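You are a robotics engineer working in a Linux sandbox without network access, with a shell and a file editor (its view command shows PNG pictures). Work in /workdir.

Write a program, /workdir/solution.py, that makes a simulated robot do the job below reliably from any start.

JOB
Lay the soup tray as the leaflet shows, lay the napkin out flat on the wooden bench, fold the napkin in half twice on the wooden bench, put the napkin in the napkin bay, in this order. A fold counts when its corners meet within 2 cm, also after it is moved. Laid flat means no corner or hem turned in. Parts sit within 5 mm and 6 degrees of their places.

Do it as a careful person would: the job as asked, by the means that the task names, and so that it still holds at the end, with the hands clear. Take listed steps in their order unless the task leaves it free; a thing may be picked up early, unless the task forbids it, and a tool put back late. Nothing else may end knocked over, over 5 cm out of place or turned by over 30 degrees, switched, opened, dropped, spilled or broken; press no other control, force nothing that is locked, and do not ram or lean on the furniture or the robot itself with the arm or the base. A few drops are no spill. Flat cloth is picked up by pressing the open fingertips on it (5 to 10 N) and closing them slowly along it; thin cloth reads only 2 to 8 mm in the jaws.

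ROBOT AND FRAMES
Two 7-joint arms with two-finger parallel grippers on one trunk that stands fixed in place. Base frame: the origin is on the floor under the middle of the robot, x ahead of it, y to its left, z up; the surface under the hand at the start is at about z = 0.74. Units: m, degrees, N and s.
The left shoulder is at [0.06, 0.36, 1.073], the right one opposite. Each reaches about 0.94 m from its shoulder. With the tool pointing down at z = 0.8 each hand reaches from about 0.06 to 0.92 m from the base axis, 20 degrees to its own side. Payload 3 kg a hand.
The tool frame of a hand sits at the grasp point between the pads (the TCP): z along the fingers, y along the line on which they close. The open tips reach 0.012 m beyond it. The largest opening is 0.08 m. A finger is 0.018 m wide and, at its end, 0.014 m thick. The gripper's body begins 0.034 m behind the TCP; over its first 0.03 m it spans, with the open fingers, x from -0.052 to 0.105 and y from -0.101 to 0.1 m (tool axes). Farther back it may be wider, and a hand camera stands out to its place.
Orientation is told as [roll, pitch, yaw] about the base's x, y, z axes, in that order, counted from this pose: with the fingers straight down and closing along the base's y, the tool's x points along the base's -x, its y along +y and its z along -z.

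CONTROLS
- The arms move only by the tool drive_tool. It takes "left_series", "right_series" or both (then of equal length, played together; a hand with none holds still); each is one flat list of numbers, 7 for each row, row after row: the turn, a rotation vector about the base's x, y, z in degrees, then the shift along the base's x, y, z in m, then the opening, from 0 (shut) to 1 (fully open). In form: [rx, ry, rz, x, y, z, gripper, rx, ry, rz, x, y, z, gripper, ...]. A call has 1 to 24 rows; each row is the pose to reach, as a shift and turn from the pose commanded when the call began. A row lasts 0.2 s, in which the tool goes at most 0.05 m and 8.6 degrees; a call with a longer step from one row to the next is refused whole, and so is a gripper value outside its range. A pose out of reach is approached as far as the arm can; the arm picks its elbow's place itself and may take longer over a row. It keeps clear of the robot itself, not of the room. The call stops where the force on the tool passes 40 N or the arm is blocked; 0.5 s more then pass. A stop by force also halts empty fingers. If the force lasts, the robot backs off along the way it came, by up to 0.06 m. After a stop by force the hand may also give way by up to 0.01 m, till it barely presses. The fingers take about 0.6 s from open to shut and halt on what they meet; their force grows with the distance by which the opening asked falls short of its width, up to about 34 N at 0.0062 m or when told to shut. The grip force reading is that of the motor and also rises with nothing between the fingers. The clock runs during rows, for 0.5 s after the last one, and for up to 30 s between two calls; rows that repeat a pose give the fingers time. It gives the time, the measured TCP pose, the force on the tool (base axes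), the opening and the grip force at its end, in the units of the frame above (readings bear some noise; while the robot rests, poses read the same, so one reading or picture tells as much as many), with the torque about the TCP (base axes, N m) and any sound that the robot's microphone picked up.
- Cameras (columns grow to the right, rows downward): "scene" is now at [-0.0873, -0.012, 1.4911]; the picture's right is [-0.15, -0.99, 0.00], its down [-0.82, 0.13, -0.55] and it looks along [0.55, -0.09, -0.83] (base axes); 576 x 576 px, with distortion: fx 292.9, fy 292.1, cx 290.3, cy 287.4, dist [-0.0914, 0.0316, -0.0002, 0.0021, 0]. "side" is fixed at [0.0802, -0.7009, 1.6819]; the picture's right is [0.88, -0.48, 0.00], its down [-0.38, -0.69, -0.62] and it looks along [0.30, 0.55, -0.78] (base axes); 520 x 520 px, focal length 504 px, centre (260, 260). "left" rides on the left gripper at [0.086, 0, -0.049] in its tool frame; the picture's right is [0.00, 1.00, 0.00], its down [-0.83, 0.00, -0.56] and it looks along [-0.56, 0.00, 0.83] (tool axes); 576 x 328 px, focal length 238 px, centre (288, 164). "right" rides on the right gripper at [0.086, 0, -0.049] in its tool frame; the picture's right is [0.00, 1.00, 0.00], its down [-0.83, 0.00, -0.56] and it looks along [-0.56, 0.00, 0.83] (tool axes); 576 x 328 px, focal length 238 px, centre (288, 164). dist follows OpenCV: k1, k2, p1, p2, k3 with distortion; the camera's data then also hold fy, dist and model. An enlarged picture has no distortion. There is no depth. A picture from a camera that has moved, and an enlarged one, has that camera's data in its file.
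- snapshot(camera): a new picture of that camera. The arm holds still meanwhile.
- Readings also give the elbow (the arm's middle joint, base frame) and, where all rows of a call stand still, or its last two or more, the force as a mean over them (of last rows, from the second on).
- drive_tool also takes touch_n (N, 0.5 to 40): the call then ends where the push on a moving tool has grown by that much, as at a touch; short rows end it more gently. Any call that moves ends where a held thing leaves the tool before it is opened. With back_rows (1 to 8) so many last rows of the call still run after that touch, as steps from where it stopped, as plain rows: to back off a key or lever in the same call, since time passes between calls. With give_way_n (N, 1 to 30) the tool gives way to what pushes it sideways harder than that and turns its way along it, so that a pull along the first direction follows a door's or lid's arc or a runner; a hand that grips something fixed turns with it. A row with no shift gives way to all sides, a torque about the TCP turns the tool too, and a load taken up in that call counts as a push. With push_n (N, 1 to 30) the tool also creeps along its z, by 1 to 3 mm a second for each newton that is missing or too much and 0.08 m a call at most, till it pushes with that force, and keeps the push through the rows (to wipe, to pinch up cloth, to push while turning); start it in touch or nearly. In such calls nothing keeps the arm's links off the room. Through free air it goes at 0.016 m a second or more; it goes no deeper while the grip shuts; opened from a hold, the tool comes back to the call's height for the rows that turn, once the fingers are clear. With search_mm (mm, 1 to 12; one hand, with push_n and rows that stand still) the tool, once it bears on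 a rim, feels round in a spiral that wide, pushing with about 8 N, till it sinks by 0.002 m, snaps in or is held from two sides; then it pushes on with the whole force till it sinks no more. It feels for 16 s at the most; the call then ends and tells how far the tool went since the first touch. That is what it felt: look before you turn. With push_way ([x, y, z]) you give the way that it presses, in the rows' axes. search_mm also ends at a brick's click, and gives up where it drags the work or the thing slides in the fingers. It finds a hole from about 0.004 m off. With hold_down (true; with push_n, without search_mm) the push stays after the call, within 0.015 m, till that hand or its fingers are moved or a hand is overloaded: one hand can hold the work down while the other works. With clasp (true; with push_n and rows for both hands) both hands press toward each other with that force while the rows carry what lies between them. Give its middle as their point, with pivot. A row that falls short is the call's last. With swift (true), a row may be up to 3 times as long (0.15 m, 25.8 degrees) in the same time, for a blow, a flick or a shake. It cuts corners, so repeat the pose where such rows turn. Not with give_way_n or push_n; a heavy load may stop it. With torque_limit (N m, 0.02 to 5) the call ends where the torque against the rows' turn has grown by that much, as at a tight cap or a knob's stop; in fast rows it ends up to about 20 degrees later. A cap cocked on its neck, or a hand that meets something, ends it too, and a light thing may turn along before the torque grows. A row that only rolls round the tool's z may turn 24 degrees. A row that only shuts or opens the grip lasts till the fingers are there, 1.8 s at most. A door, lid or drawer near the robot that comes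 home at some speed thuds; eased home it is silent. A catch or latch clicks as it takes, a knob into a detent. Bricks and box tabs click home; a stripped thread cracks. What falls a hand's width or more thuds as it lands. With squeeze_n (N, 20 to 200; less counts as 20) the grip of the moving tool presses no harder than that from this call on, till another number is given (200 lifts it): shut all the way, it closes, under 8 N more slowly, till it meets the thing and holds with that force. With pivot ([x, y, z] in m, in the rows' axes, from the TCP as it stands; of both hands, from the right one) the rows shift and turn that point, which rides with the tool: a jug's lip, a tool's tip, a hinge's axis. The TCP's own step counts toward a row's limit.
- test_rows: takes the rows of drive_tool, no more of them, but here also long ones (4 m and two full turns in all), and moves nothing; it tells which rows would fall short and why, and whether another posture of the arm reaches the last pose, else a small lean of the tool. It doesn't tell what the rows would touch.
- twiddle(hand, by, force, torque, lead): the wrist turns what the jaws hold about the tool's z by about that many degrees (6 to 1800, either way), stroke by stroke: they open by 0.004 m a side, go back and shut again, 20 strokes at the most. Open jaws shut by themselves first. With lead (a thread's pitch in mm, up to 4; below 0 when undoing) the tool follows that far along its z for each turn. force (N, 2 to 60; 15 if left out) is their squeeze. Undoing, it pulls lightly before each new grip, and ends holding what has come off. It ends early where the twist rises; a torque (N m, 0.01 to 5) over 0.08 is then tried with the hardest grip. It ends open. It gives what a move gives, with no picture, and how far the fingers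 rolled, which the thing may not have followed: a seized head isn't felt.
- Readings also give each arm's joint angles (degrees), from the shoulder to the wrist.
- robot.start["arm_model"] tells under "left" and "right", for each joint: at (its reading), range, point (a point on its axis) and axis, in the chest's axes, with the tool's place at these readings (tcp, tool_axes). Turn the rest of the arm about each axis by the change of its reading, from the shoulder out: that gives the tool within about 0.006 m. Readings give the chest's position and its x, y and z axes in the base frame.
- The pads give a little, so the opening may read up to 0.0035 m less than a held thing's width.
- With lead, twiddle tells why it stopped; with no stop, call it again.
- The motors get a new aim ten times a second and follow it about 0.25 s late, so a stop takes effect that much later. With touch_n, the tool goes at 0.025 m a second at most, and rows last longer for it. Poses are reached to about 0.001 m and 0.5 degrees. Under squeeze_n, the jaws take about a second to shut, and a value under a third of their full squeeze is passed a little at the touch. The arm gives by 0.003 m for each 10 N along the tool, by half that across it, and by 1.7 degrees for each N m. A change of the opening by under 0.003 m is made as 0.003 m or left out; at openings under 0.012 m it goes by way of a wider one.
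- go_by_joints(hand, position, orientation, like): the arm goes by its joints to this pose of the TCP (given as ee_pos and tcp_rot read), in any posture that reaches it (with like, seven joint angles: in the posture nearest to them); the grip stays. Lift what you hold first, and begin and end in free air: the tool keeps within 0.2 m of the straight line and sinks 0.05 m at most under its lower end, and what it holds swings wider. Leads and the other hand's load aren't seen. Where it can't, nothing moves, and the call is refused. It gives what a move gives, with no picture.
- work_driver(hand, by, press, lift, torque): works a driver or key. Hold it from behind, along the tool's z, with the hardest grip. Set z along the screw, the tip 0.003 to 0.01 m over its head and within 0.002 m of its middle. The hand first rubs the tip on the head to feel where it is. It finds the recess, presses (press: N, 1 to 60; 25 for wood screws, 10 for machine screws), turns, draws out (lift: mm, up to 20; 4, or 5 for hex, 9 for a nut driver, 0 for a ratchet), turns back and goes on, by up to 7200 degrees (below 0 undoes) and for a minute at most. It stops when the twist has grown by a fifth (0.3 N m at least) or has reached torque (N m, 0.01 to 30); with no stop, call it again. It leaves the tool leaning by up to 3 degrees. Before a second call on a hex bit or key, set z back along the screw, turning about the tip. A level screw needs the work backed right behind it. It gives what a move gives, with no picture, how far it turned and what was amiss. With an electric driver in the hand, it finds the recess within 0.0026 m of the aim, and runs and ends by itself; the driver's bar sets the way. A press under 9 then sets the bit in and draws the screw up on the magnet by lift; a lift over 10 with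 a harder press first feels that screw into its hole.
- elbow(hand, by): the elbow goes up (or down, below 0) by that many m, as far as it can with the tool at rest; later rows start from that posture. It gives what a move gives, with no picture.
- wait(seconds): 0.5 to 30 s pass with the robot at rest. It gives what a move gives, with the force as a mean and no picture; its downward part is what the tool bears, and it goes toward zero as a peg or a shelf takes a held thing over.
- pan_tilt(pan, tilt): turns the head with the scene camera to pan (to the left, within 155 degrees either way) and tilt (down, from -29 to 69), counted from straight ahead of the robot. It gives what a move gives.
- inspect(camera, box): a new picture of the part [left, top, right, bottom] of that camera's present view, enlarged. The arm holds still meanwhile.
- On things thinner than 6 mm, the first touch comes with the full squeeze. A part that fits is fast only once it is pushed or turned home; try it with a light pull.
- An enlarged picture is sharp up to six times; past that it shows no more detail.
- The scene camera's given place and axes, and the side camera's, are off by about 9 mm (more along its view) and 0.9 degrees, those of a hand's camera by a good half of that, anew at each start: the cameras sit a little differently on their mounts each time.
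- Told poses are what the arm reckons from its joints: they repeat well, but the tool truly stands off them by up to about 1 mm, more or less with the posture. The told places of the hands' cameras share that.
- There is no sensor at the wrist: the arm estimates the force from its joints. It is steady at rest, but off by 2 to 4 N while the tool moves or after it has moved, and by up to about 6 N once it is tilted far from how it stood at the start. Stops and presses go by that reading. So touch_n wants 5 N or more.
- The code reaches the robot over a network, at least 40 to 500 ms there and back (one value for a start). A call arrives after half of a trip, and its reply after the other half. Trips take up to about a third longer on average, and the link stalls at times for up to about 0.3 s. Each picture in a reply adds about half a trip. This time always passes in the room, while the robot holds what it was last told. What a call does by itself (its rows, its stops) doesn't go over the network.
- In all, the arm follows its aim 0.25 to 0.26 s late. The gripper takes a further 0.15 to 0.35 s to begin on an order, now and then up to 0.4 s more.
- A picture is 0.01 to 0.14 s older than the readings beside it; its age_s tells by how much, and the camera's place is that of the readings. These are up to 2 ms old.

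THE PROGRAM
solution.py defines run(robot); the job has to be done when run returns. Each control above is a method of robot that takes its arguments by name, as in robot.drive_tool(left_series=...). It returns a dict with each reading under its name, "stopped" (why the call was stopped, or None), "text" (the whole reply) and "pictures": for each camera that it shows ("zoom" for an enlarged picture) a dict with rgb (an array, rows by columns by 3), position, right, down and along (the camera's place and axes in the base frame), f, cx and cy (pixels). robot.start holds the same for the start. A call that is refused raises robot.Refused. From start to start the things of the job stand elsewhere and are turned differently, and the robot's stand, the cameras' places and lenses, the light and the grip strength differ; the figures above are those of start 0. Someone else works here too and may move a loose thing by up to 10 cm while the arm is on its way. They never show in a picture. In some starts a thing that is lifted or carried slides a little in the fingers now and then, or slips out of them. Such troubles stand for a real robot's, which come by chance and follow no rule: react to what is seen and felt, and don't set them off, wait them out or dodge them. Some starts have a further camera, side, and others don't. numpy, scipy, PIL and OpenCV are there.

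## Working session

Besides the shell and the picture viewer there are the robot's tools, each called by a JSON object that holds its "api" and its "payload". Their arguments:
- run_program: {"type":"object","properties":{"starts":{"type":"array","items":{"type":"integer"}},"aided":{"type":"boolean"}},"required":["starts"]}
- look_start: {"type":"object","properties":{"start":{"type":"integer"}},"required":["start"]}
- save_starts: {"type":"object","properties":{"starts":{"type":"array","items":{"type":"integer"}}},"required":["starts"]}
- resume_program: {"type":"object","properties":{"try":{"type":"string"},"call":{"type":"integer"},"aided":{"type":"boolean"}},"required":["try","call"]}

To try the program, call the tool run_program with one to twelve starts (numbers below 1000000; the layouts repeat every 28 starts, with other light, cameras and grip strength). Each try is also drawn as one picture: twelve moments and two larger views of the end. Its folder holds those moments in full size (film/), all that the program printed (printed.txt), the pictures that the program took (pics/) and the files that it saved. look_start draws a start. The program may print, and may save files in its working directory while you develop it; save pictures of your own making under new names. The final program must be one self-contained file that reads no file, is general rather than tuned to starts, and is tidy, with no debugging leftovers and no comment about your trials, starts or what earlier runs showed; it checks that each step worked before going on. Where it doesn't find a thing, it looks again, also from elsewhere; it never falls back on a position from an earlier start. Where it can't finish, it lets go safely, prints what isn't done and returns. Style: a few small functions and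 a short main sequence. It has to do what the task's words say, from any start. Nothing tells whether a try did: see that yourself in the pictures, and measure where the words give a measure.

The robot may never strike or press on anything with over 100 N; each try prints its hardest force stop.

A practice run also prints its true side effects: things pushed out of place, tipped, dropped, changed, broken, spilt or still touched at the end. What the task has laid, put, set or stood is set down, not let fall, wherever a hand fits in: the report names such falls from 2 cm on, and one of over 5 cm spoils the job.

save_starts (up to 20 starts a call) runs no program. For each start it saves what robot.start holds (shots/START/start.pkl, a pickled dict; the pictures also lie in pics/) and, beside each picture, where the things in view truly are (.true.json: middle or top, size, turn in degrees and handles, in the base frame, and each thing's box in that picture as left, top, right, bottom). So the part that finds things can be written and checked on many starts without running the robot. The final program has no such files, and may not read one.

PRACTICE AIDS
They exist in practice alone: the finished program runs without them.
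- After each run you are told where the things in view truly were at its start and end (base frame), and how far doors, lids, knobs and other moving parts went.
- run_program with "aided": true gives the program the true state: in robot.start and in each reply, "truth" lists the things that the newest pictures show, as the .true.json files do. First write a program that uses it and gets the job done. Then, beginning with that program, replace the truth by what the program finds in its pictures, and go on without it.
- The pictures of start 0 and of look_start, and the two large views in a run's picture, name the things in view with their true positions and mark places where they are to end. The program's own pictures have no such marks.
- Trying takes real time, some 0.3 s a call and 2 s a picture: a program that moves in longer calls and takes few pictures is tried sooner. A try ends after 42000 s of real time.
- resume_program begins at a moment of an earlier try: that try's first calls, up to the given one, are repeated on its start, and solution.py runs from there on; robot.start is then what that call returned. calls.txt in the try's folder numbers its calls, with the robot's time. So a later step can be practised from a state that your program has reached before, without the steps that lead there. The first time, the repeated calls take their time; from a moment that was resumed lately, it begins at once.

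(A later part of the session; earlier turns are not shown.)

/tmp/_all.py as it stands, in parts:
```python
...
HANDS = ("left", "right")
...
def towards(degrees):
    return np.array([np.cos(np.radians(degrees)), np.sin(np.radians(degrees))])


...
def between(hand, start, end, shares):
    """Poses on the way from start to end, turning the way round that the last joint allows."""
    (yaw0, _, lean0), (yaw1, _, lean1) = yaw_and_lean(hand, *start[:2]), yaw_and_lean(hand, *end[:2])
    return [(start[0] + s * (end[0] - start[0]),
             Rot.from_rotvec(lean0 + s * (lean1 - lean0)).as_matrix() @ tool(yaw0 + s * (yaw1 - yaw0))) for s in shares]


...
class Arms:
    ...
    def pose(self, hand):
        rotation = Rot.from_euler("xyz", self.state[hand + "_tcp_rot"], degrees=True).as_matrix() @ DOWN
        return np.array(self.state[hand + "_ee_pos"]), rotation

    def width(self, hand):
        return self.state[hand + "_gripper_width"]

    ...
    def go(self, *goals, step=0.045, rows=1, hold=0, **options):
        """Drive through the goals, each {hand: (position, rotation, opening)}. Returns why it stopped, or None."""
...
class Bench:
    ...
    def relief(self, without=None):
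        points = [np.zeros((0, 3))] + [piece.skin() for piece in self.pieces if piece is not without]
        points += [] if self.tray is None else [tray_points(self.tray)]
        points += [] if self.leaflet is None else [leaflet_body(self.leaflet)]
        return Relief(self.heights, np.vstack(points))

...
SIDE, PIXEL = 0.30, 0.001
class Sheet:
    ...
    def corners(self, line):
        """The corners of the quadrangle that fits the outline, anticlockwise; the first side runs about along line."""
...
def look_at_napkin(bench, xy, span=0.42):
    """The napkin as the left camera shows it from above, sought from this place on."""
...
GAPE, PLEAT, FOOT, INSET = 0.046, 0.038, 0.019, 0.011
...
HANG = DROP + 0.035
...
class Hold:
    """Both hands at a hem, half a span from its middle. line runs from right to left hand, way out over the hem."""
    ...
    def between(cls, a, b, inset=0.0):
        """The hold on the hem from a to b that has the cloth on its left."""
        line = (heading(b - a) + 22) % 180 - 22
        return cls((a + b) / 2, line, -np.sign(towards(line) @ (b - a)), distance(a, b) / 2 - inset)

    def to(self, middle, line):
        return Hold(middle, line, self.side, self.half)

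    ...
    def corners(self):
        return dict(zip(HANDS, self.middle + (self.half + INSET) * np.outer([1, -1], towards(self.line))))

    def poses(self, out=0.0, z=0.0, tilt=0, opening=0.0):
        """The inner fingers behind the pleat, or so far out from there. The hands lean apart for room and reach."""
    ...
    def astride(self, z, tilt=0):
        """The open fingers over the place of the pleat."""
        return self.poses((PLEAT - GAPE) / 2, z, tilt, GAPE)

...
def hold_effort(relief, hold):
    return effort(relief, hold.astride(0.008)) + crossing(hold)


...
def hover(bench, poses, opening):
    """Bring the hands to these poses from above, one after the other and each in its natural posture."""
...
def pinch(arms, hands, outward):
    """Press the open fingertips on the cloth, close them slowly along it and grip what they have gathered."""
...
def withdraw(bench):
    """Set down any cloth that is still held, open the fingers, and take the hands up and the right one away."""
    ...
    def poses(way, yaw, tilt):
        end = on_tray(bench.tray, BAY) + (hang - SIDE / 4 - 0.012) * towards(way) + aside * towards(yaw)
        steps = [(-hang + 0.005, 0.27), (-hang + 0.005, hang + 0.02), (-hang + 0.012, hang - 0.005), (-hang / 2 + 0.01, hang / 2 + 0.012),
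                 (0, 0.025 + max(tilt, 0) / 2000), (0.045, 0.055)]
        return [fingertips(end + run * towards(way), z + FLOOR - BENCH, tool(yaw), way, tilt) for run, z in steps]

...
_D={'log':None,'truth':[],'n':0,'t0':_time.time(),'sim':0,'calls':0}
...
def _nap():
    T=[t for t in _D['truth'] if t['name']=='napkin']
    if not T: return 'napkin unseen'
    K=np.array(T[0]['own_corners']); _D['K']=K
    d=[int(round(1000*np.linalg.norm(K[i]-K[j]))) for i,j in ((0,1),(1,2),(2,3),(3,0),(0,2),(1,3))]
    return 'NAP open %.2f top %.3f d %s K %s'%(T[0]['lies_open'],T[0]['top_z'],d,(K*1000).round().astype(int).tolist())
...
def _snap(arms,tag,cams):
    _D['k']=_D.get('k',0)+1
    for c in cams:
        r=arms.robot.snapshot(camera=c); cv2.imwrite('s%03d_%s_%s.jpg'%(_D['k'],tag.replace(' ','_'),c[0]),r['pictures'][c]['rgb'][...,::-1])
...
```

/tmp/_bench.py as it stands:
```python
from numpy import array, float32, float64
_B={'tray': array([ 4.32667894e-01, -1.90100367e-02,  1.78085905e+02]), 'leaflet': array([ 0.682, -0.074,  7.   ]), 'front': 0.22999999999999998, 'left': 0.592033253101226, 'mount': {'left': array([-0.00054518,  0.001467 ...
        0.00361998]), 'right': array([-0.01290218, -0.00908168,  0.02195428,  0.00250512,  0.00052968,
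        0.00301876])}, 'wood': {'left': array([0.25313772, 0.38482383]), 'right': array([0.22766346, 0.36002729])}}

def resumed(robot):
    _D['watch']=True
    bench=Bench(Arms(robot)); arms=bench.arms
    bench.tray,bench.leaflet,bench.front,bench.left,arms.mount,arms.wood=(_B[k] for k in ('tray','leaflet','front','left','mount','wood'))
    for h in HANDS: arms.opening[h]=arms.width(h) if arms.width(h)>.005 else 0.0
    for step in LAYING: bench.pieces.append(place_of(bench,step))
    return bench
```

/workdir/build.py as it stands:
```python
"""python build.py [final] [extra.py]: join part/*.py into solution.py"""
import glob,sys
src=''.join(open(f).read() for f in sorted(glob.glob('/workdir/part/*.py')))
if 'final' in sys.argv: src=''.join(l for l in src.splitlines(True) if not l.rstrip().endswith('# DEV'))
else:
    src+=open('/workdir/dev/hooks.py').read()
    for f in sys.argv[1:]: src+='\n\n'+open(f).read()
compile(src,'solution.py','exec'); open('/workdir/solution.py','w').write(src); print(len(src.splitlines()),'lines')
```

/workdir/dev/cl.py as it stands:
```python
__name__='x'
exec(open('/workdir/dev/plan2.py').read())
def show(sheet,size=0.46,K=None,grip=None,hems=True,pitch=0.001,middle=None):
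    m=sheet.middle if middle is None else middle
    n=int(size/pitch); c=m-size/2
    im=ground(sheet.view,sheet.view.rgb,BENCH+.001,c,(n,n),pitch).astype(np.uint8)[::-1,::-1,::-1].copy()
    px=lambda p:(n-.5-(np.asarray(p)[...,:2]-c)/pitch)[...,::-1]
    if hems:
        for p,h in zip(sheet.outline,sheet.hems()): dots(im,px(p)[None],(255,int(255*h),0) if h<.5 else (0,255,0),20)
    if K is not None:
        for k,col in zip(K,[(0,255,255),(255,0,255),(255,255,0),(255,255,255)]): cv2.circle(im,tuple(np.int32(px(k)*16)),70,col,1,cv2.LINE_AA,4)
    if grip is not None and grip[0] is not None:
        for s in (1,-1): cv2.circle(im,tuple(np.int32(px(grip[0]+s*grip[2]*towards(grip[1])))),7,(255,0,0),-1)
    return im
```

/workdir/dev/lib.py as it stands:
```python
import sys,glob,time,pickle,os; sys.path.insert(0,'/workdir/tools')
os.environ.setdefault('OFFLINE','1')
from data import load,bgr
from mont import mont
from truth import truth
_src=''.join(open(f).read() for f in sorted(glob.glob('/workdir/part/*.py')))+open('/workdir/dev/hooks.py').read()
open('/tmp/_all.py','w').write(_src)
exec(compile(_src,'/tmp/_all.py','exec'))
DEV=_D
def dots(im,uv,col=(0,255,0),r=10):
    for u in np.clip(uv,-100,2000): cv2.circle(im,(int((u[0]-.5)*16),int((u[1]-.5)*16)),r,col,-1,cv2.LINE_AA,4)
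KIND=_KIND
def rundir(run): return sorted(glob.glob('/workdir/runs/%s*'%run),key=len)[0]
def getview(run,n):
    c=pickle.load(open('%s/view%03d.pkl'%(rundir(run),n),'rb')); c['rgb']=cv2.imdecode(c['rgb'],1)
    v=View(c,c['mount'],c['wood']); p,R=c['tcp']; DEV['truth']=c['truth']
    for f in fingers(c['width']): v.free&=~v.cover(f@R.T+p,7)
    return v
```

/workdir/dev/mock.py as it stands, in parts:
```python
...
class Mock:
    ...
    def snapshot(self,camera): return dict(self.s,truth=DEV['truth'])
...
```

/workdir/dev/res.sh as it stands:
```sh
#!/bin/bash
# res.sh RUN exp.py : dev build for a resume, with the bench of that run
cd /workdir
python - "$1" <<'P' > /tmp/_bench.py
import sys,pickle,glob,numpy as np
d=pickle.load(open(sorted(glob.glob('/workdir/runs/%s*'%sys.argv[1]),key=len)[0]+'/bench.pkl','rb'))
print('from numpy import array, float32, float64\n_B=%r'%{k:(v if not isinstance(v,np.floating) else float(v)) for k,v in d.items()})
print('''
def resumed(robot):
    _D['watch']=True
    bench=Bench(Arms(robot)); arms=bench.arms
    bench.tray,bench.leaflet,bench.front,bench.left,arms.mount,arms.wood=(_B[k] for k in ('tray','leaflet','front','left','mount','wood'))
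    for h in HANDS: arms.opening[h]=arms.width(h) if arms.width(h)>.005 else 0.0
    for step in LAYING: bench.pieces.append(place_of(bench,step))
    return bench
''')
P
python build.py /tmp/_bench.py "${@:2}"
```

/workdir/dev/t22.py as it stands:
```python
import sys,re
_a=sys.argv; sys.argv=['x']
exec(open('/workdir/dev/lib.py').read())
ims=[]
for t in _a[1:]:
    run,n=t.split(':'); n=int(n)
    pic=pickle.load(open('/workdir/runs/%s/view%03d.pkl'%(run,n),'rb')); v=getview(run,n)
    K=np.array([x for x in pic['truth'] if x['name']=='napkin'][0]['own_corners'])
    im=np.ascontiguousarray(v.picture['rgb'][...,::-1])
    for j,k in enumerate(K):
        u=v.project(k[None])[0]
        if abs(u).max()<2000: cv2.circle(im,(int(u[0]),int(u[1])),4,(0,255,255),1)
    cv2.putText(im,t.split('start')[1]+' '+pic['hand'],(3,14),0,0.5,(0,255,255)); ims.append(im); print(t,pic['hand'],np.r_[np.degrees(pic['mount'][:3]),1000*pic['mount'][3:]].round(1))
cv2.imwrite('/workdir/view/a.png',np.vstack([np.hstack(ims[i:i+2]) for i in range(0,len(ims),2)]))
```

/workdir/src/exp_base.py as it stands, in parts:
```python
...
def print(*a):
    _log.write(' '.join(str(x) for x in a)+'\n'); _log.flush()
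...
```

```bash
cd /workdir && cat > dev/exp/e77.py <<'E'
def rep(arms,tag):
    r=arms.robot.snapshot(camera='scene'); _D['truth']=r.get('truth') or []; n=_nap(); K=_D['K']
    print(tag.ljust(8),'STOP' if arms.state['stopped'] else '',[arms.width(h) for h in HANDS],n)
def hang_fold(bench,sheet,side,middle):
    arms=bench.arms; relief=bench.relief(); c=sheet.corners(90); m=(c+np.roll(c,-1,0))/2
    def across(a,b):
        h=Hold.between(a,b,INSET); h=Hold(h.middle,h.line,side,h.half)
        return h.to(h.middle+(FOOT+PLEAT/2)*towards(h.way),h.line)
    hold=min((across(m[0],m[2]),across(m[1],m[3])),key=lambda h:hold_effort(relief,h))
    print('hold',hold,hold_effort(relief,hold))
    hover(bench,hold.astride(0.045),GAPE)
    arms.go(hold.astride(0.012),hold=1); pinch(arms,HANDS,np.zeros(2)); rep(arms,'pinched')
    R=PLEAT+FOOT; D=SIDE/2-PLEAT/2; end=hold.to(np.array(middle),90)
    way=[hold.poses(PLEAT/2,0.05),hold.poses(PLEAT/2,D+0.04)]
    start,goal=hold.middle-(FOOT+PLEAT/2)*towards(hold.way),end.middle-(D+0.03)*towards(end.way)
    way+=[end.to(start+s*(goal-start),hold.line+s*(90-hold.line)).poses(R,D+0.04) for s in (0.33,0.67,1)]
    arms.go(*way,step=0.03,hold=3); rep(arms,'hang'); _snap(arms,'hang',['scene'])
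    arms.go(*(end.poses(R+o,z,t) for o,z,t in ((-D-0.015,D,0),(-D/2-0.01,D/2+0.02,20),(0,0.035,38))),step=0.02,hold=1); rep(arms,'laid')
    arms.go({h:(None,None,GAPE) for h in HANDS},rows=4,hold=2); rep(arms,'open')
    arms.go({h:(arms.pose(h)[0]-0.03*arms.pose(h)[1][:,2],) for h in HANDS},step=0.012,hold=1); rep(arms,'away')
    withdraw(bench)
    return look_at_napkin(bench,end.middle-SIDE/4*towards(end.way),0.3)
def run(robot):
    bench=resumed(robot); arms=bench.arms
    sheet=look_at_napkin(bench,(0.6,0.25)); rep(arms,'flat')
    strip=hang_fold(bench,sheet,-1,(0.58,0.3)); rep(arms,'strip')
E
bash dev/res.sh 073_start1 dev/exp/e77.py
```

```text
1999 lines
```

{"api": "resume_program", "payload": {"try": "073_start1", "call": 131, "aided": true}}

```text
start 1: the program ran to its end; ended at 341 s after 29 calls; force stops 0; side effects: none; picture: runs/077_start1/film.png
truly, at the start (base frame, m): soup tray middle [0.436, -0.153, 0.751], turned -178.0 degrees; straw bowl stand middle [0.281, -0.448, 0.762], turned -131.0 degrees; clay soup bowl middle [0.294, -0.688, 0.777], turned -140.0 degrees; soup bowl lid middle [0.443, -0.563, 0.771], turned -90.0 degrees; sauce dish middle [0.644, -0.555, 0.757], turned 13.0 degrees; sauce dish middle [0.577, -0.662, 0.767], turned 66.0 degrees; sauce dish middle [0.498, -0.635, 0.767], turned -90.0 degrees; cork coaster middle [0.43, -0.409, 0.754], turned 9.0 degrees; red clay tumbler middle [0.518, -0.459, 0.786], turned -90.0 degrees; salt shaker middle [0.656, -0.468, 0.769], turned -126.0 degrees; napkin middle [0.785, 0.268, 0.756], its own corners [[0.752, 0.24, 0.741], [0.739, 0.266, 0.772], [0.724, 0.328, 0.741], [0.876, 0.213, 0.741]], 28% lying open; wooden bench top [0.63, -0.2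, 0.74], turned -90.0 degrees; napkin bay top [0.497, -0.105, 0.746], turned -178.0 degrees; tray leaflet middle [0.78, -0.171, 0.873], turned -90.0 degrees; table ware board middle [0.44, -0.545, 0.745], turned -90.0 degrees
truly, at the end (base frame, m): soup tray middle [0.436, -0.153, 0.751], turned -178.0 degrees; straw bowl stand middle [0.281, -0.448, 0.762], turned -131.0 degrees; clay soup bowl middle [0.294, -0.688, 0.777], turned -140.0 degrees; soup bowl lid middle [0.443, -0.563, 0.771], turned -90.0 degrees; sauce dish middle [0.644, -0.555, 0.757], turned 13.0 degrees; sauce dish middle [0.577, -0.662, 0.767], turned 66.0 degrees; sauce dish middle [0.498, -0.635, 0.767], turned -90.0 degrees; cork coaster middle [0.43, -0.409, 0.754], turned 9.0 degrees; red clay tumbler middle [0.518, -0.459, 0.786], turned -90.0 degrees; salt shaker middle [0.656, -0.468, 0.769], turned -126.0 degrees; napkin middle [0.512, 0.298, 0.742], its own corners [[0.435, 0.147, 0.741], [0.439, 0.152, 0.741], [0.449, 0.455, 0.745], [0.441, 0.448, 0.746]], 50% lying open; wooden bench top [0.63, -0.2, 0.74], turned -90.0 degrees; napkin bay top [0.497, -0.105, 0.746], turned -178.0 degrees; tray leaflet middle [0.78, -0.171, 0.873], turned -90.0 degrees
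flat      [0.0783, 0.078] NAP open 0.99 top 0.751 d [303, 294, 304, 304, 429, 423] K [[388, 265, 741], [588, 37, 741], [815, 224, 741], [622, 459, 741]]
hold ([0.6266 0.2171] 39.55 -1 0.14) 0.0
pinched   [0.0022, 0.002] NAP open 0.87 top 0.763 d [264, 305, 262, 305, 407, 399] K [[401, 252, 741], [572, 51, 741], [808, 244, 741], [638, 444, 741]]
hang      [0.0022, 0.002] NAP open 0.06 top 0.921 d [11, 298, 6, 304, 305, 297] K [[411, 146, 769], [420, 153, 768], [415, 451, 766], [409, 450, 768]]
laid      [0.0022, 0.002] NAP open 0.46 top 0.807 d [7, 302, 11, 301, 308, 295] K [[436, 149, 741], [440, 155, 741], [446, 457, 745], [438, 450, 746]]
open      [0.0462, 0.046] NAP open 0.50 top 0.756 d [6, 303, 11, 301, 308, 296] K [[435, 147, 741], [439, 152, 741], [449, 455, 745], [441, 448, 746]]
away      [0.0462, 0.046] NAP open 0.50 top 0.756 d [6, 303, 11, 301, 308, 296] K [[435, 147, 741], [439, 152, 741], [449, 455, 745], [441, 448, 746]]
strip     [0.08, 0.046] NAP open 0.50 top 0.756 d [6, 303, 11, 301, 308, 296] K [[435, 147, 741], [439, 152, 741], [449, 455, 745], [441, 448, 746]]
```

```bash
cd /workdir
ls runs/077_start1; python dev/t22.py 077_start1:1 077_start1:2 >/dev/null; python - <<'P'
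import cv2,numpy as np
a=cv2.imread('/workdir/view/a.png'); b=cv2.imread('/workdir/runs/077_start1/s001_hang_s.jpg')[60:388]
cv2.imwrite('/workdir/view/a.png',np.hstack([a,b]))
P
```

```text
calls.txt
film
film.png
log.txt
pics
printed.txt
s001_hang_s.jpg
solution.py
view001.pkl
view002.pkl
```

View /workdir/view/a.png

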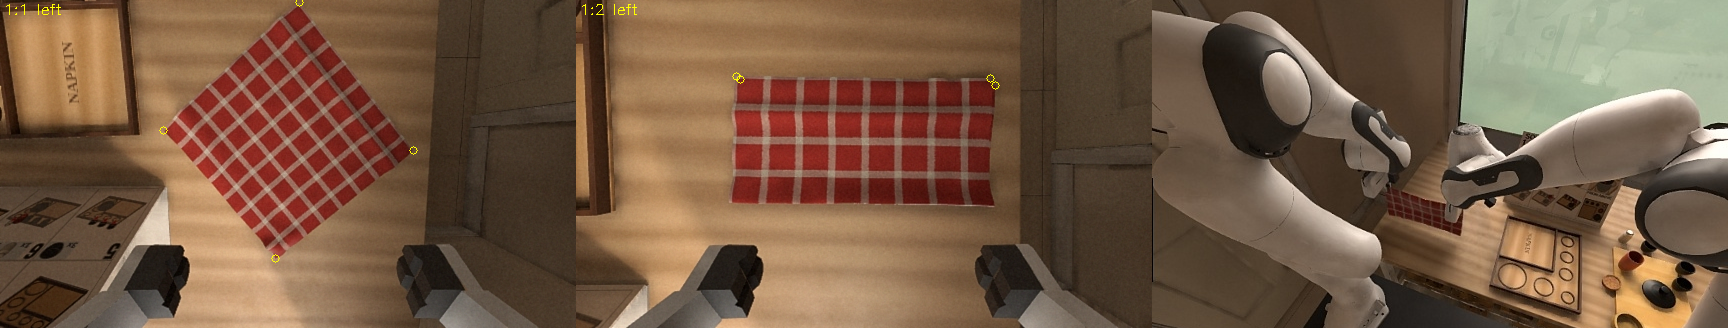

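```bash
cd /workdir && cp -r part part_073 && cat tools/ed.py | head -20; python tools/seq.py 073 2>&1 | cut -c1-260 | head -40; cat dev/sheets.py | head -20; cat dev/sv2.py | head -20
```

```text
def sub(f,a,b):
    f='/workdir/part/'+f.replace('.py','')+'.py' if '/' not in f else f
    s=open(f).read(); assert s.count(a)==1,(f,a,s.count(a)); open(f,'w').write(s.replace(a,b))
def swap(f,start,end,new):
    """replace from start up to (not including) end; end None = to the end of file"""
    f='/workdir/part/'+f.replace('.py','')+'.py' if '/' not in f else f
    s=open(f).read(); assert s.count(start)==1,(f,start,s.count(start)); i=s.index(start); j=len(s) if end is None else s.index(end,i+1)
    open(f,'w').write(s[:i]+new+s[j:])
start0 v11:0.36 1H v12:0.30 2H(sc0.16 L61 s-1 w139 c0 v13:0.35 2H(sc0.16 L84 s1 w143 c0 v14:0.35 2H(sc0.23 L23 s-1 w143 c1 v15:0.71 2H(sc0.29 L-6 s-1 w248 c1 v16:1.00 2H(sc0.39 L56 s1 w272 c2 v19:1.00 **S0 t=354 [300,303,301,296,429,420] v26:0.52 **S1 t=413 [3
start1 v11:0.28 1H v12:0.44 2H(sc0.15 L39 s1 w224 c1 v13:0.81 2H(sc0.35 L-2 s-1 w240 c2 v14:0.95 2H(sc0.44 L37 s1 w278 c2 v18:1.01 **S0 t=294 [303,296,304,304,429,425] v25:0.53 **S1 t=362 [27,296,49,299,303,297] v27:0.26 **S2 t=406 [20,14,43,37,8,56] v29:0.26 
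start3 v11:0.37 1H v12:0.44 2H(sc0.16 L8 s-1 w119 c1 v13:0.81 2H(sc0.36 L1 s-1 w278 c2 v16:0.98 2H(sc0.39 L79 s1 w274 c2 v19:0.95 2H(sc0.36 L80 s-1 w272 c2 v22:0.93 2H(sc0.42 L75 s1 w261 c2 v25:0.98 **S0 t=364 [300,297,302,305,426,426] !the fingers met somethi
start5 v11:0.34 1H v12:0.36 2H(sc0.20 L86 s1 w249 c0 v13:0.47 2H(sc0.14 L73 s-1 w158 c0 !carry v14:0.32 1H v15:0.32 2H(sc0.13 L73 s-1 w121 c0 v16:0.34 2H(sc0.05 L114 s1 w166 c1 v17:0.42 1H v18:0.34 1H v19:0.29 2H(sc0.17 L65 s-1 w144 c0 v20:0.45 2H(sc0.15 L60 s
start7 v11:0.28 1H v12:0.26 2H(sc0.11 L65 s1 w179 c0 v13:0.33 2H(sc0.11 L55 s-1 w117 c1 v14:0.34 2H(sc0.25 L5 s-1 w171 c1 v15:0.85 2H(sc0.26 L2 s-1 w186 c1 v16:0.82 2H(sc0.26 L12 s-1 w267 c2 v19:0.90 2H(sc0.44 L58 s1 w276 c2 v22:0.99 **S0 t=538 [303,297,300,30
start11 v11:0.37 1H v12:0.35 2H(sc0.10 L72 s-1 w201 c0 v13:0.37 1H v14:0.37 2H(sc0.05 L80 s-1 w143 c0 v15:0.48 2H(sc0.05 L48 s-1 w172 c0 v16:0.71 2H(sc0.24 L74 s1 w229 c1 v17:0.96 2H(sc0.23 L69 s1 w270 c2 !carry v20:0.21 1H v21:0.35 1H v22:0.32 1H v23:0.27 1H 
start12 v11:0.26 1H v12:0.38 1H v13:0.36 2H(sc0.15 L53 s-1 w136 c0 v14:0.77 2H(sc0.22 L5 s-1 w211 c0 v16:0.92 2H(sc0.38 L8 s-1 w240 c2 v17:0.94 2H(sc0.43 L49 s1 w272 c2 v20:1.01 2H(sc0.43 L38 s-1 w270 c2 !carry v24:0.25 1H v25:0.34 1H v26:0.41 2H(sc0.10 L72 s-
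start13 v11:0.34 1H v12:0.53 2H(sc0.24 L32 s1 w235 c0 v13:0.69 2H(sc0.27 L-5 s-1 w265 c2 v16:0.94 2H(sc0.44 L71 s1 w277 c2 v19:0.99 2H(sc0.37 L69 s-1 w277 c2 v22:0.96 2H(sc0.44 L70 s1 w275 c2 v25:0.89 2H(sc0.37 L69 s-1 w277 c2 v28:0.97 2H(sc0.43 L70 s1 w272 c2
start15 v11:0.28 1H v12:0.24 1H v13:0.48 2H(sc0.26 L40 s1 w182 c1 v14:0.79 2H(sc0.13 L76 s1 w220 c0 v15:0.97 2H(sc0.40 L69 s-1 w274 c2 v18:1.00 2H(sc0.35 L59 s1 w269 c2 v21:0.98 **S0 t=346 [292,302,296,305,427,418] v28:0.53 **S1 t=406 [25,304,17,302,308,299] v
start20 v11:0.31 1H v12:0.41 2H(sc0.26 L46 s1 w182 c1 v13:0.39 2H(sc0.07 L74 s-1 w198 c0 v14:0.32 2H(sc0.18 L64 s1 w132 c1 v15:0.53 2H(sc0.22 L13 s-1 w131 c1 v16:0.56 2H(sc0.26 L17 s-1 w236 c0 v17:0.63 2H(sc0.17 L15 s-1 w124 c1 v18:0.56 2H(sc0.22 L14 s-1 w283 
start21 v11:0.28 1H v12:0.51 2H(sc0.10 L71 s-1 w148 c0 !miss v13:0.52 2H(sc0.20 L71 s-1 w161 c1 v14:0.72 2H(sc0.06 L117 s-1 w141 c1 v15:0.60 1H v16:0.35 2H(sc0.04 L42 s-1 w198 c1 !carry v17:0.24 1H v18:0.32 1H v19:0.35 2H(sc0.05 L44 s1 w122 c0 v20:0.49 2H(sc0.
start22 v11:0.34 1H v12:0.59 2H(sc0.06 L37 s1 w179 c0 v14:0.77 2H(sc0.18 L25 s-1 w124 c1 v15:0.64 2H(sc0.15 L46 s-1 w179 c2 v16:0.73 2H(sc0.13 L21 s-1 w122 c0 v17:0.61 2H(sc0.18 L-11 s-1 w244 c0 v18:0.84 2H(sc0.35 L66 s1 w255 c1 v19:0.93 2H(sc0.40 L70 s-1 w259
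"""sheets.py scale run... : every top view of the napkin with the grip chosen"""
exec(open('/workdir/dev/cl.py').read())
import re,ast
def sheets(run):
    out=[]
    for line in open(rundir(run)+'/log.txt'):
        m=re.match(r' sheet v(\d+) share (\S+) whole (\d) \[(\S+) (\S+)\] (.*)',line)
        if m:
            K=np.array(ast.literal_eval(m[6].split(' K ')[1]))/1000 if ' K ' in m[6] else None
            out.append(dict(n=int(m[1]),share=float(m[2]),mid=np.array([float(m[4]),float(m[5])]),K=K,grip=None,txt=''))
        m=re.match(r'(choice \S+ \(|fold 1 )\(\[(\S+) (\S+)\] (\S+) \S+ (\S+)\) (.*)',line)
        if m: out[-1]['grip']=(np.array([float(m[2]),float(m[3])]),float(m[4]),float(m[5])); out[-1]['txt']=m[6].split(')')[0][:9]
        m=re.match(r'by one \S+ \(\[(\S+) (\S+)\]',line)
        if m: out[-1]['grip']=(np.array([float(m[1]),float(m[2])]),0,0)
        if line.startswith('TROUBLE') and out: out[-1]['txt']+=' !'

    return out
if len(sys.argv)>2:
    ims=[];labs=[]
    for run in sys.argv[2:]:
"""sv2.py size run:view ..."""
import sys
_a=sys.argv; sys.argv=['x']
exec(open('/workdir/dev/sheets.py').read())
ims=[];labs=[]
for t in _a[2:]:
    run,n=t.split(':'); d=[d for d in sheets(run) if d['n']==int(n)][0]
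    sh=Sheet(getview(run,d['n']),d['mid'],BENCH+.001)
    ims.append(cv2.resize(show(sh,0.42,d['K'],d['grip']),(int(_a[1]),)*2,interpolation=cv2.INTER_AREA)); labs.append('%s v%d %.2f %s'%(run.split('start')[1],d['n'],d['share'],d['txt']))
mont(ims,'/workdir/view/a.png',max(1,1700//int(_a[1])),1,labs)
```

```bash
cd /workdir && for s in 5 11 12 21; do echo "== $s $(grep -m1 edges runs/073_start$s/log.txt) $(grep -m1 kite runs/073_start$s/log.txt) $(grep '  tray \[' runs/073_start$s/log.txt | tail -1 | cut -c1-40)"; python - runs/073_start$s/log.txt <<'P'
import sys,re
L=open(sys.argv[1]).read().split('\n')
for i,l in enumerate(L):
    if 'TROUBLE' in l and 'carried' in l:
        j=max(k for k in range(i) if L[k].startswith('choice')); 
        print(L[j][:90],L[j+1][:70])
        for l2 in L[i-5:i-1]:
            if l2.startswith('  go'): print('   ',re.sub(r'\(the readings.*one','',l2)[:300])
P
done
```

```text
== 5 edges 0.23 0.5919 kite ([0.56 0.4519] 60) 0   tray [0.4224 -0.0956 264.5] q 0.88 [-0
choice 0.1381 (([0.4995 0.3907] 73.38 -1 0.07909) () 1.638) 1 ends ((([0.5931 0.329] 100 -1 0.07909) 9.08))
      go t=201.8 r=1242   (l [0.432 0.4864 0.9261] [0.1 -9.9 -106.5] err 274.8 [0.1 -1.6 -0.6] 0.0022 33.9) (r [0.3933 0.3454 0.9086] [0.3 -9.1 73.4] err 240.6 [-1.3 0.6 -0.6] 0.0018 29.4)
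      go t=204.5 r=1266   (l [0.386 0.4532 0.9494] [-5.7 -10 -100] err 213.5 [0 -3.1 -1] 0.0022 34) (r [0.3525 0.3022 0.9429] [0.4 -9.2 81] err 172 [-0.1 2.5 -0.3] 0.0018 28.9)
== 11 edges 0.232 0.6923 kite ([0.5 0.6123] 70) 14.54   tray [0.4387 0.0706 284.7] q 0.83 [0.8
choice 0.23 (([0.4272 0.4491] 69.76 1 0.1353) (0 180) 0.5191) 3 ends ((([0.446 0.4886] 70 1 0.1353) 5.808))
      go t=380.6 r=2738 stopped in row 4 (left hand): the held thing left the tool; the commanded pose is now the measured one  (l [0.5458 0.5517 0.8661] [0.1 0.1 -109.8] err 334 [0 0.2 -1.2] 0 17.9) (r [0.4533 0.295 0.8653] [-0.1 -2 70.2] err 335.5 [-0.8 0.7 1.8] 0.0021 13.2)
      go t=383.8 r=2784   (l [0.8302 0.4905 1.031] [8.6 -0.3 -110.4] err 0.5 [1.6 0.2 -2.7] 0 18.1) (r [0.7385 0.2429 1.032] [-27.7 -51.1 86.8] err 1.5 [-1 2.6 -0.6] 0.0021 13.1)
== 12 edges 0.232 0.5903 kite ([0.56 0.4503] 60) 0   tray [0.4334 -0.0735 4.713] q 0.88 [0.
choice 0.4324 (([0.6755 0.2316] 38.94 -1 0.1353) (180 0) 0.007751) 4 ends ((([0.6769 0.2389] 50 -1 0.1353) 1.59))
      go t=379.6 r=2571 stopped in row 3 (left hand): the held thing left the tool; the commanded pose is now the measured one  (l [0.7195 0.3826 0.8343] [0 -0.2 -134.9] err 358.4 [-0.7 -0.7 -1] 0 27.8) (r [0.5294 0.1897 0.8353] [0 0.1 45.1] err 340.1 [0.5 0.6 0.7] 0.0022 35.8)
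      go t=382.4 r=2599   (l [0.4884 0.5745 1.03] [0 -0.1 -130.1] err 0.5 [-1.2 0.2 -0.2] 0 28.1) (r [0.3146 0.367 1.03] [1.4 -5 49.8] err 0.6 [0.3 -0.5 -0.2] 0.0022 35.9)
== 21 edges 0.228 0.5909 kite ([0.56 0.4809] 60) 0.1284   tray [0.4457 -0.0527 100.2] q 0.92 [-0
choice 0.04017 (([0.5418 0.3619] 42.59 -1 0.09901) (0) 0.8802) 1 ends ((([0.558 0.3509] 90 -1 0.09901) 10.14))
      go t=301.1 r=2063   (l [0.2037 0.4501 1.028] [-17.2 -14.4 -88.1] err 6.7 [0.7 -0.9 0.3] 0.0025 4) (r [0.2151 0.2637 1.027] [0 -3 86.6] err 19.9 [0.8 -0.8 -1.2] 0.0022 25.6)
      go t=301.8 r=2070   (l [0.204 0.45 1.028] [-17.2 -14.4 -88.1] err 6.9 [0.7 -1 0.3] 0.0025 4.1) (r [0.2142 0.2634 1.027] [0 -3 86.6] err 19 [0.7 -0.6 -0.6] 0.0022 24.9)
```

```bash
cd /workdir && python dev/sv2.py 280 073_start11:{12,13,14,15,16,21,22,23,24,25,26,27} 073_start5:{12,15,16,17,18,19,20,21,22,23,24,25} 2>&1 | tail -3
```

```text
    run,n=t.split(':'); d=[d for d in sheets(run) if d['n']==int(n)][0]
                          ~~~~~~~~~~~~~~~~~~~~~~~~~~~~~~~~~~~~~~~~~~^^^
IndexError: list index out of range
```

View /workdir/view/a.png

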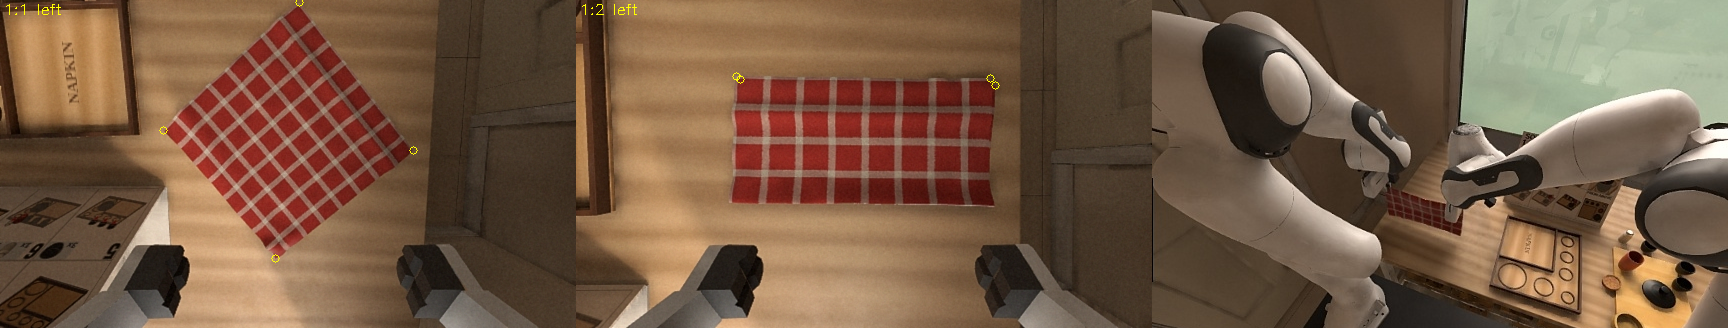

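```bash
cd /workdir && A=$(for s in 11 5; do grep -o "^ sheet v[0-9]*" runs/073_start$s/log.txt | cut -c9- | sed -n '2,13p' | sed "s/^/073_start$s:/"; done); python dev/sv2.py 280 $A 2>&1 | tail -3
```

```text
(no output)
```

View /workdir/view/a.png

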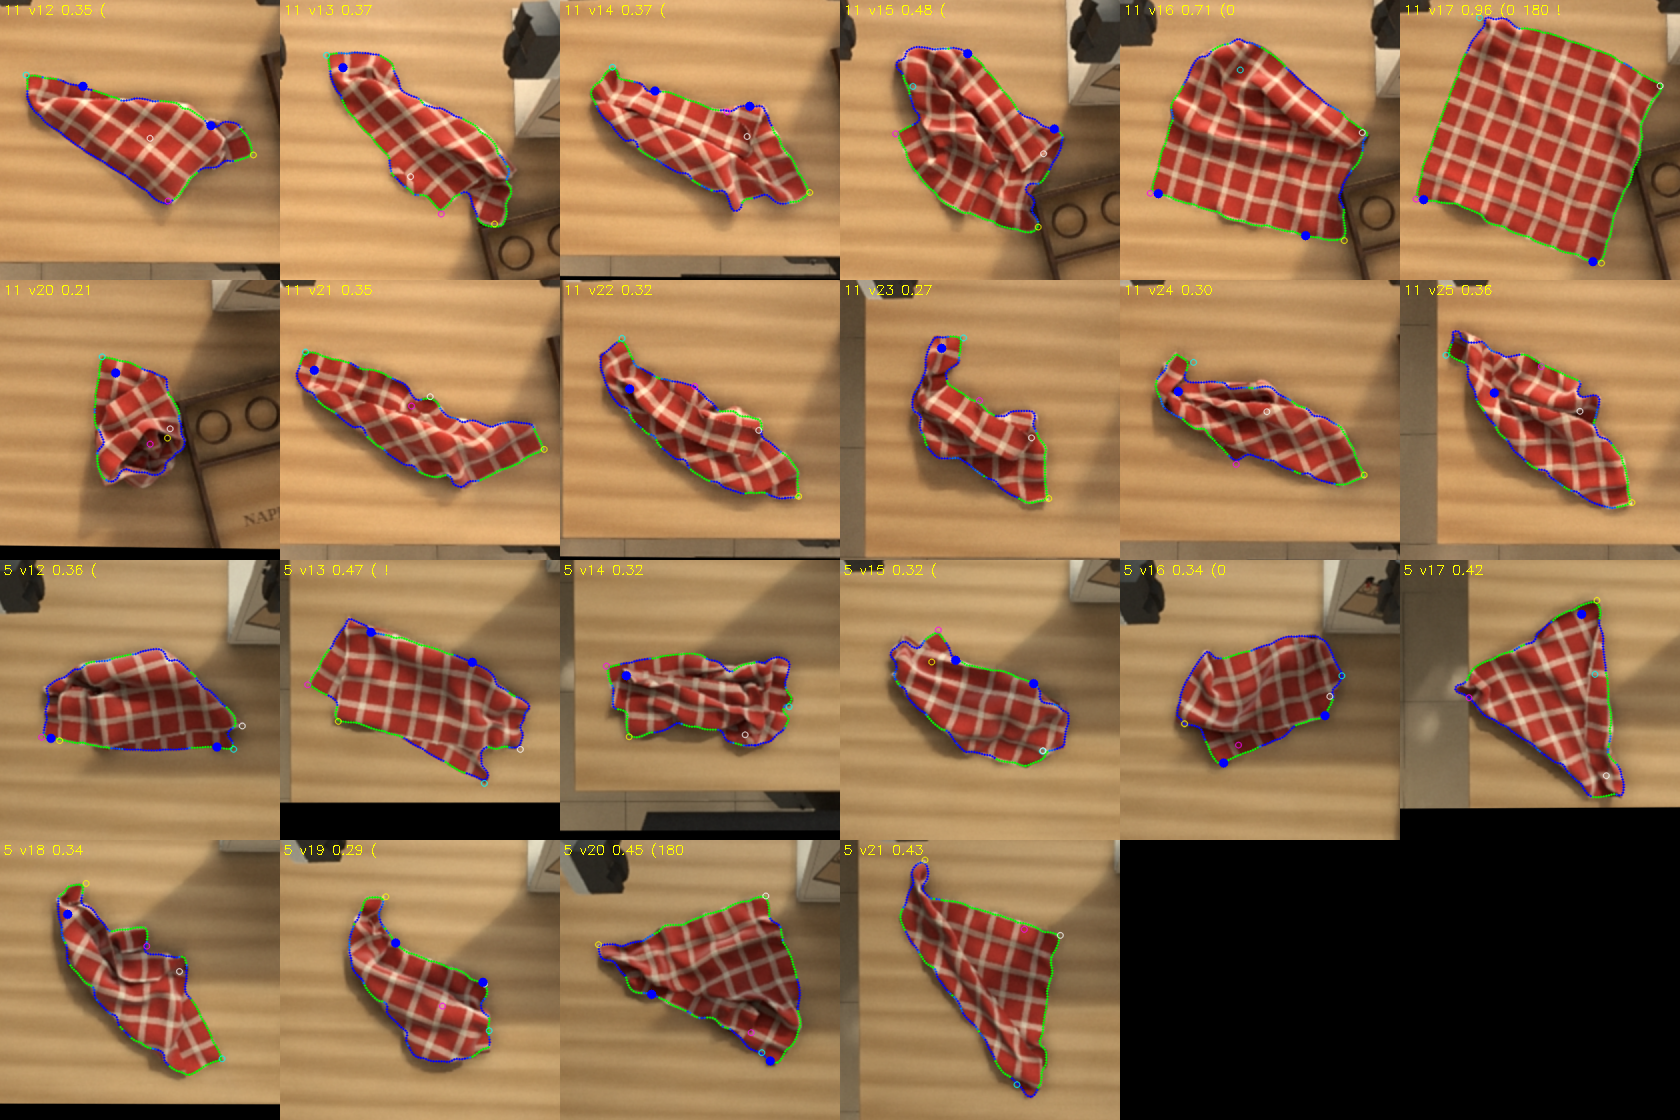

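```bash
cd /workdir && cat dev/plan2.py | head -40; cat dev/t13.py | head -30
```

```text
exec(open('/workdir/dev/lib.py').read())
def true_bench(s):
    T={t['name']:t for t in truth(s)}
    b=Bench(None); tr,lf,be=T['soup tray'],T['tray leaflet'],T['wooden bench']
    b.tray=np.r_[tr['centre'][:2],tr['yaw']]; b.leaflet=np.r_[lf['centre'][:2]-.0965*towards(lf['yaw']+90),lf['yaw']+90]
    b.front=be['top'][0]-.40; b.left=be['top'][1]+.69
    for step in LAYING: b.pieces.append(place_of(b,step))
    return b
if __name__=='__main__':
  for s in map(int,sys.argv[1:]):
    os.environ['OFFLINE']='0'
    b=true_bench(s); t=time.time(); sq=survey(b); print('== %d front %.2f left %.2f tray'%(s,b.front,b.left),b.tray.round(2),len(sq),'%.1fs'%(time.time()-t))
    os.environ['OFFLINE']='1'
    os.environ['OFFLINE']='0'; out=[]
    _n=note
    def note(*a): out.append(a)
    for side in (-1,1):
        for half,c in ((.06,[]),(.08,[0]),(.08,[180]),(.14,[0,180])): plan_lay(b.relief(),sq,Hold((0,0),90,side,half),c)
    print('   ',*['%s,%s,L%s/%.1f'%(*[v[:4] for v in a[1][0][0][2:].replace(']','').split()[:3]],a[1][0][1]) for a in out]); out=[]
    plan_kite(b); print('    kite',_fmt(out[0][1:]),'t %.1f'%(time.time()-t)); note=_n
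import sys; A=sys.argv[1:]; sys.argv=sys.argv[:1]
import os; os.environ['OFFLINE']='0'
exec(open('/workdir/dev/sheets.py').read())
ims=[];labs=[]
for run in sorted(os.path.basename(r) for r in glob.glob('/workdir/runs/047_start*')):
    b=true_bench(int(run.split('start')[1])%28)
    for d in [d for d in sheets(run) if d['share']>0.06][int(A[0]):int(A[1])]:
        sh=Sheet(getview(run,d['n']),d['mid'],BENCH+.001); c=choose_hold(b,sh,[],None)
        g=(c[0].middle,c[0].line,c[0].half) if c else (choose_pinch(b,sh,[])[0][:2],0,0)
        im=show(sh,0.42,d['K'],g)
        for p in sh.tips().values(): u=(420-(p-sh.middle+.21)/.001)[::-1]; cv2.drawMarker(im,tuple(np.int32(u)),(0,0,0),cv2.MARKER_CROSS,14,2)
        ims.append(cv2.resize(im,(220,220),interpolation=cv2.INTER_AREA)); labs.append('%s v%d %s'%(run.split('start')[1],d['n'],c[1] if c else ''))
mont(ims,'/workdir/view/a.png',8,1,[l.replace('np.float64','') for l in labs])
```

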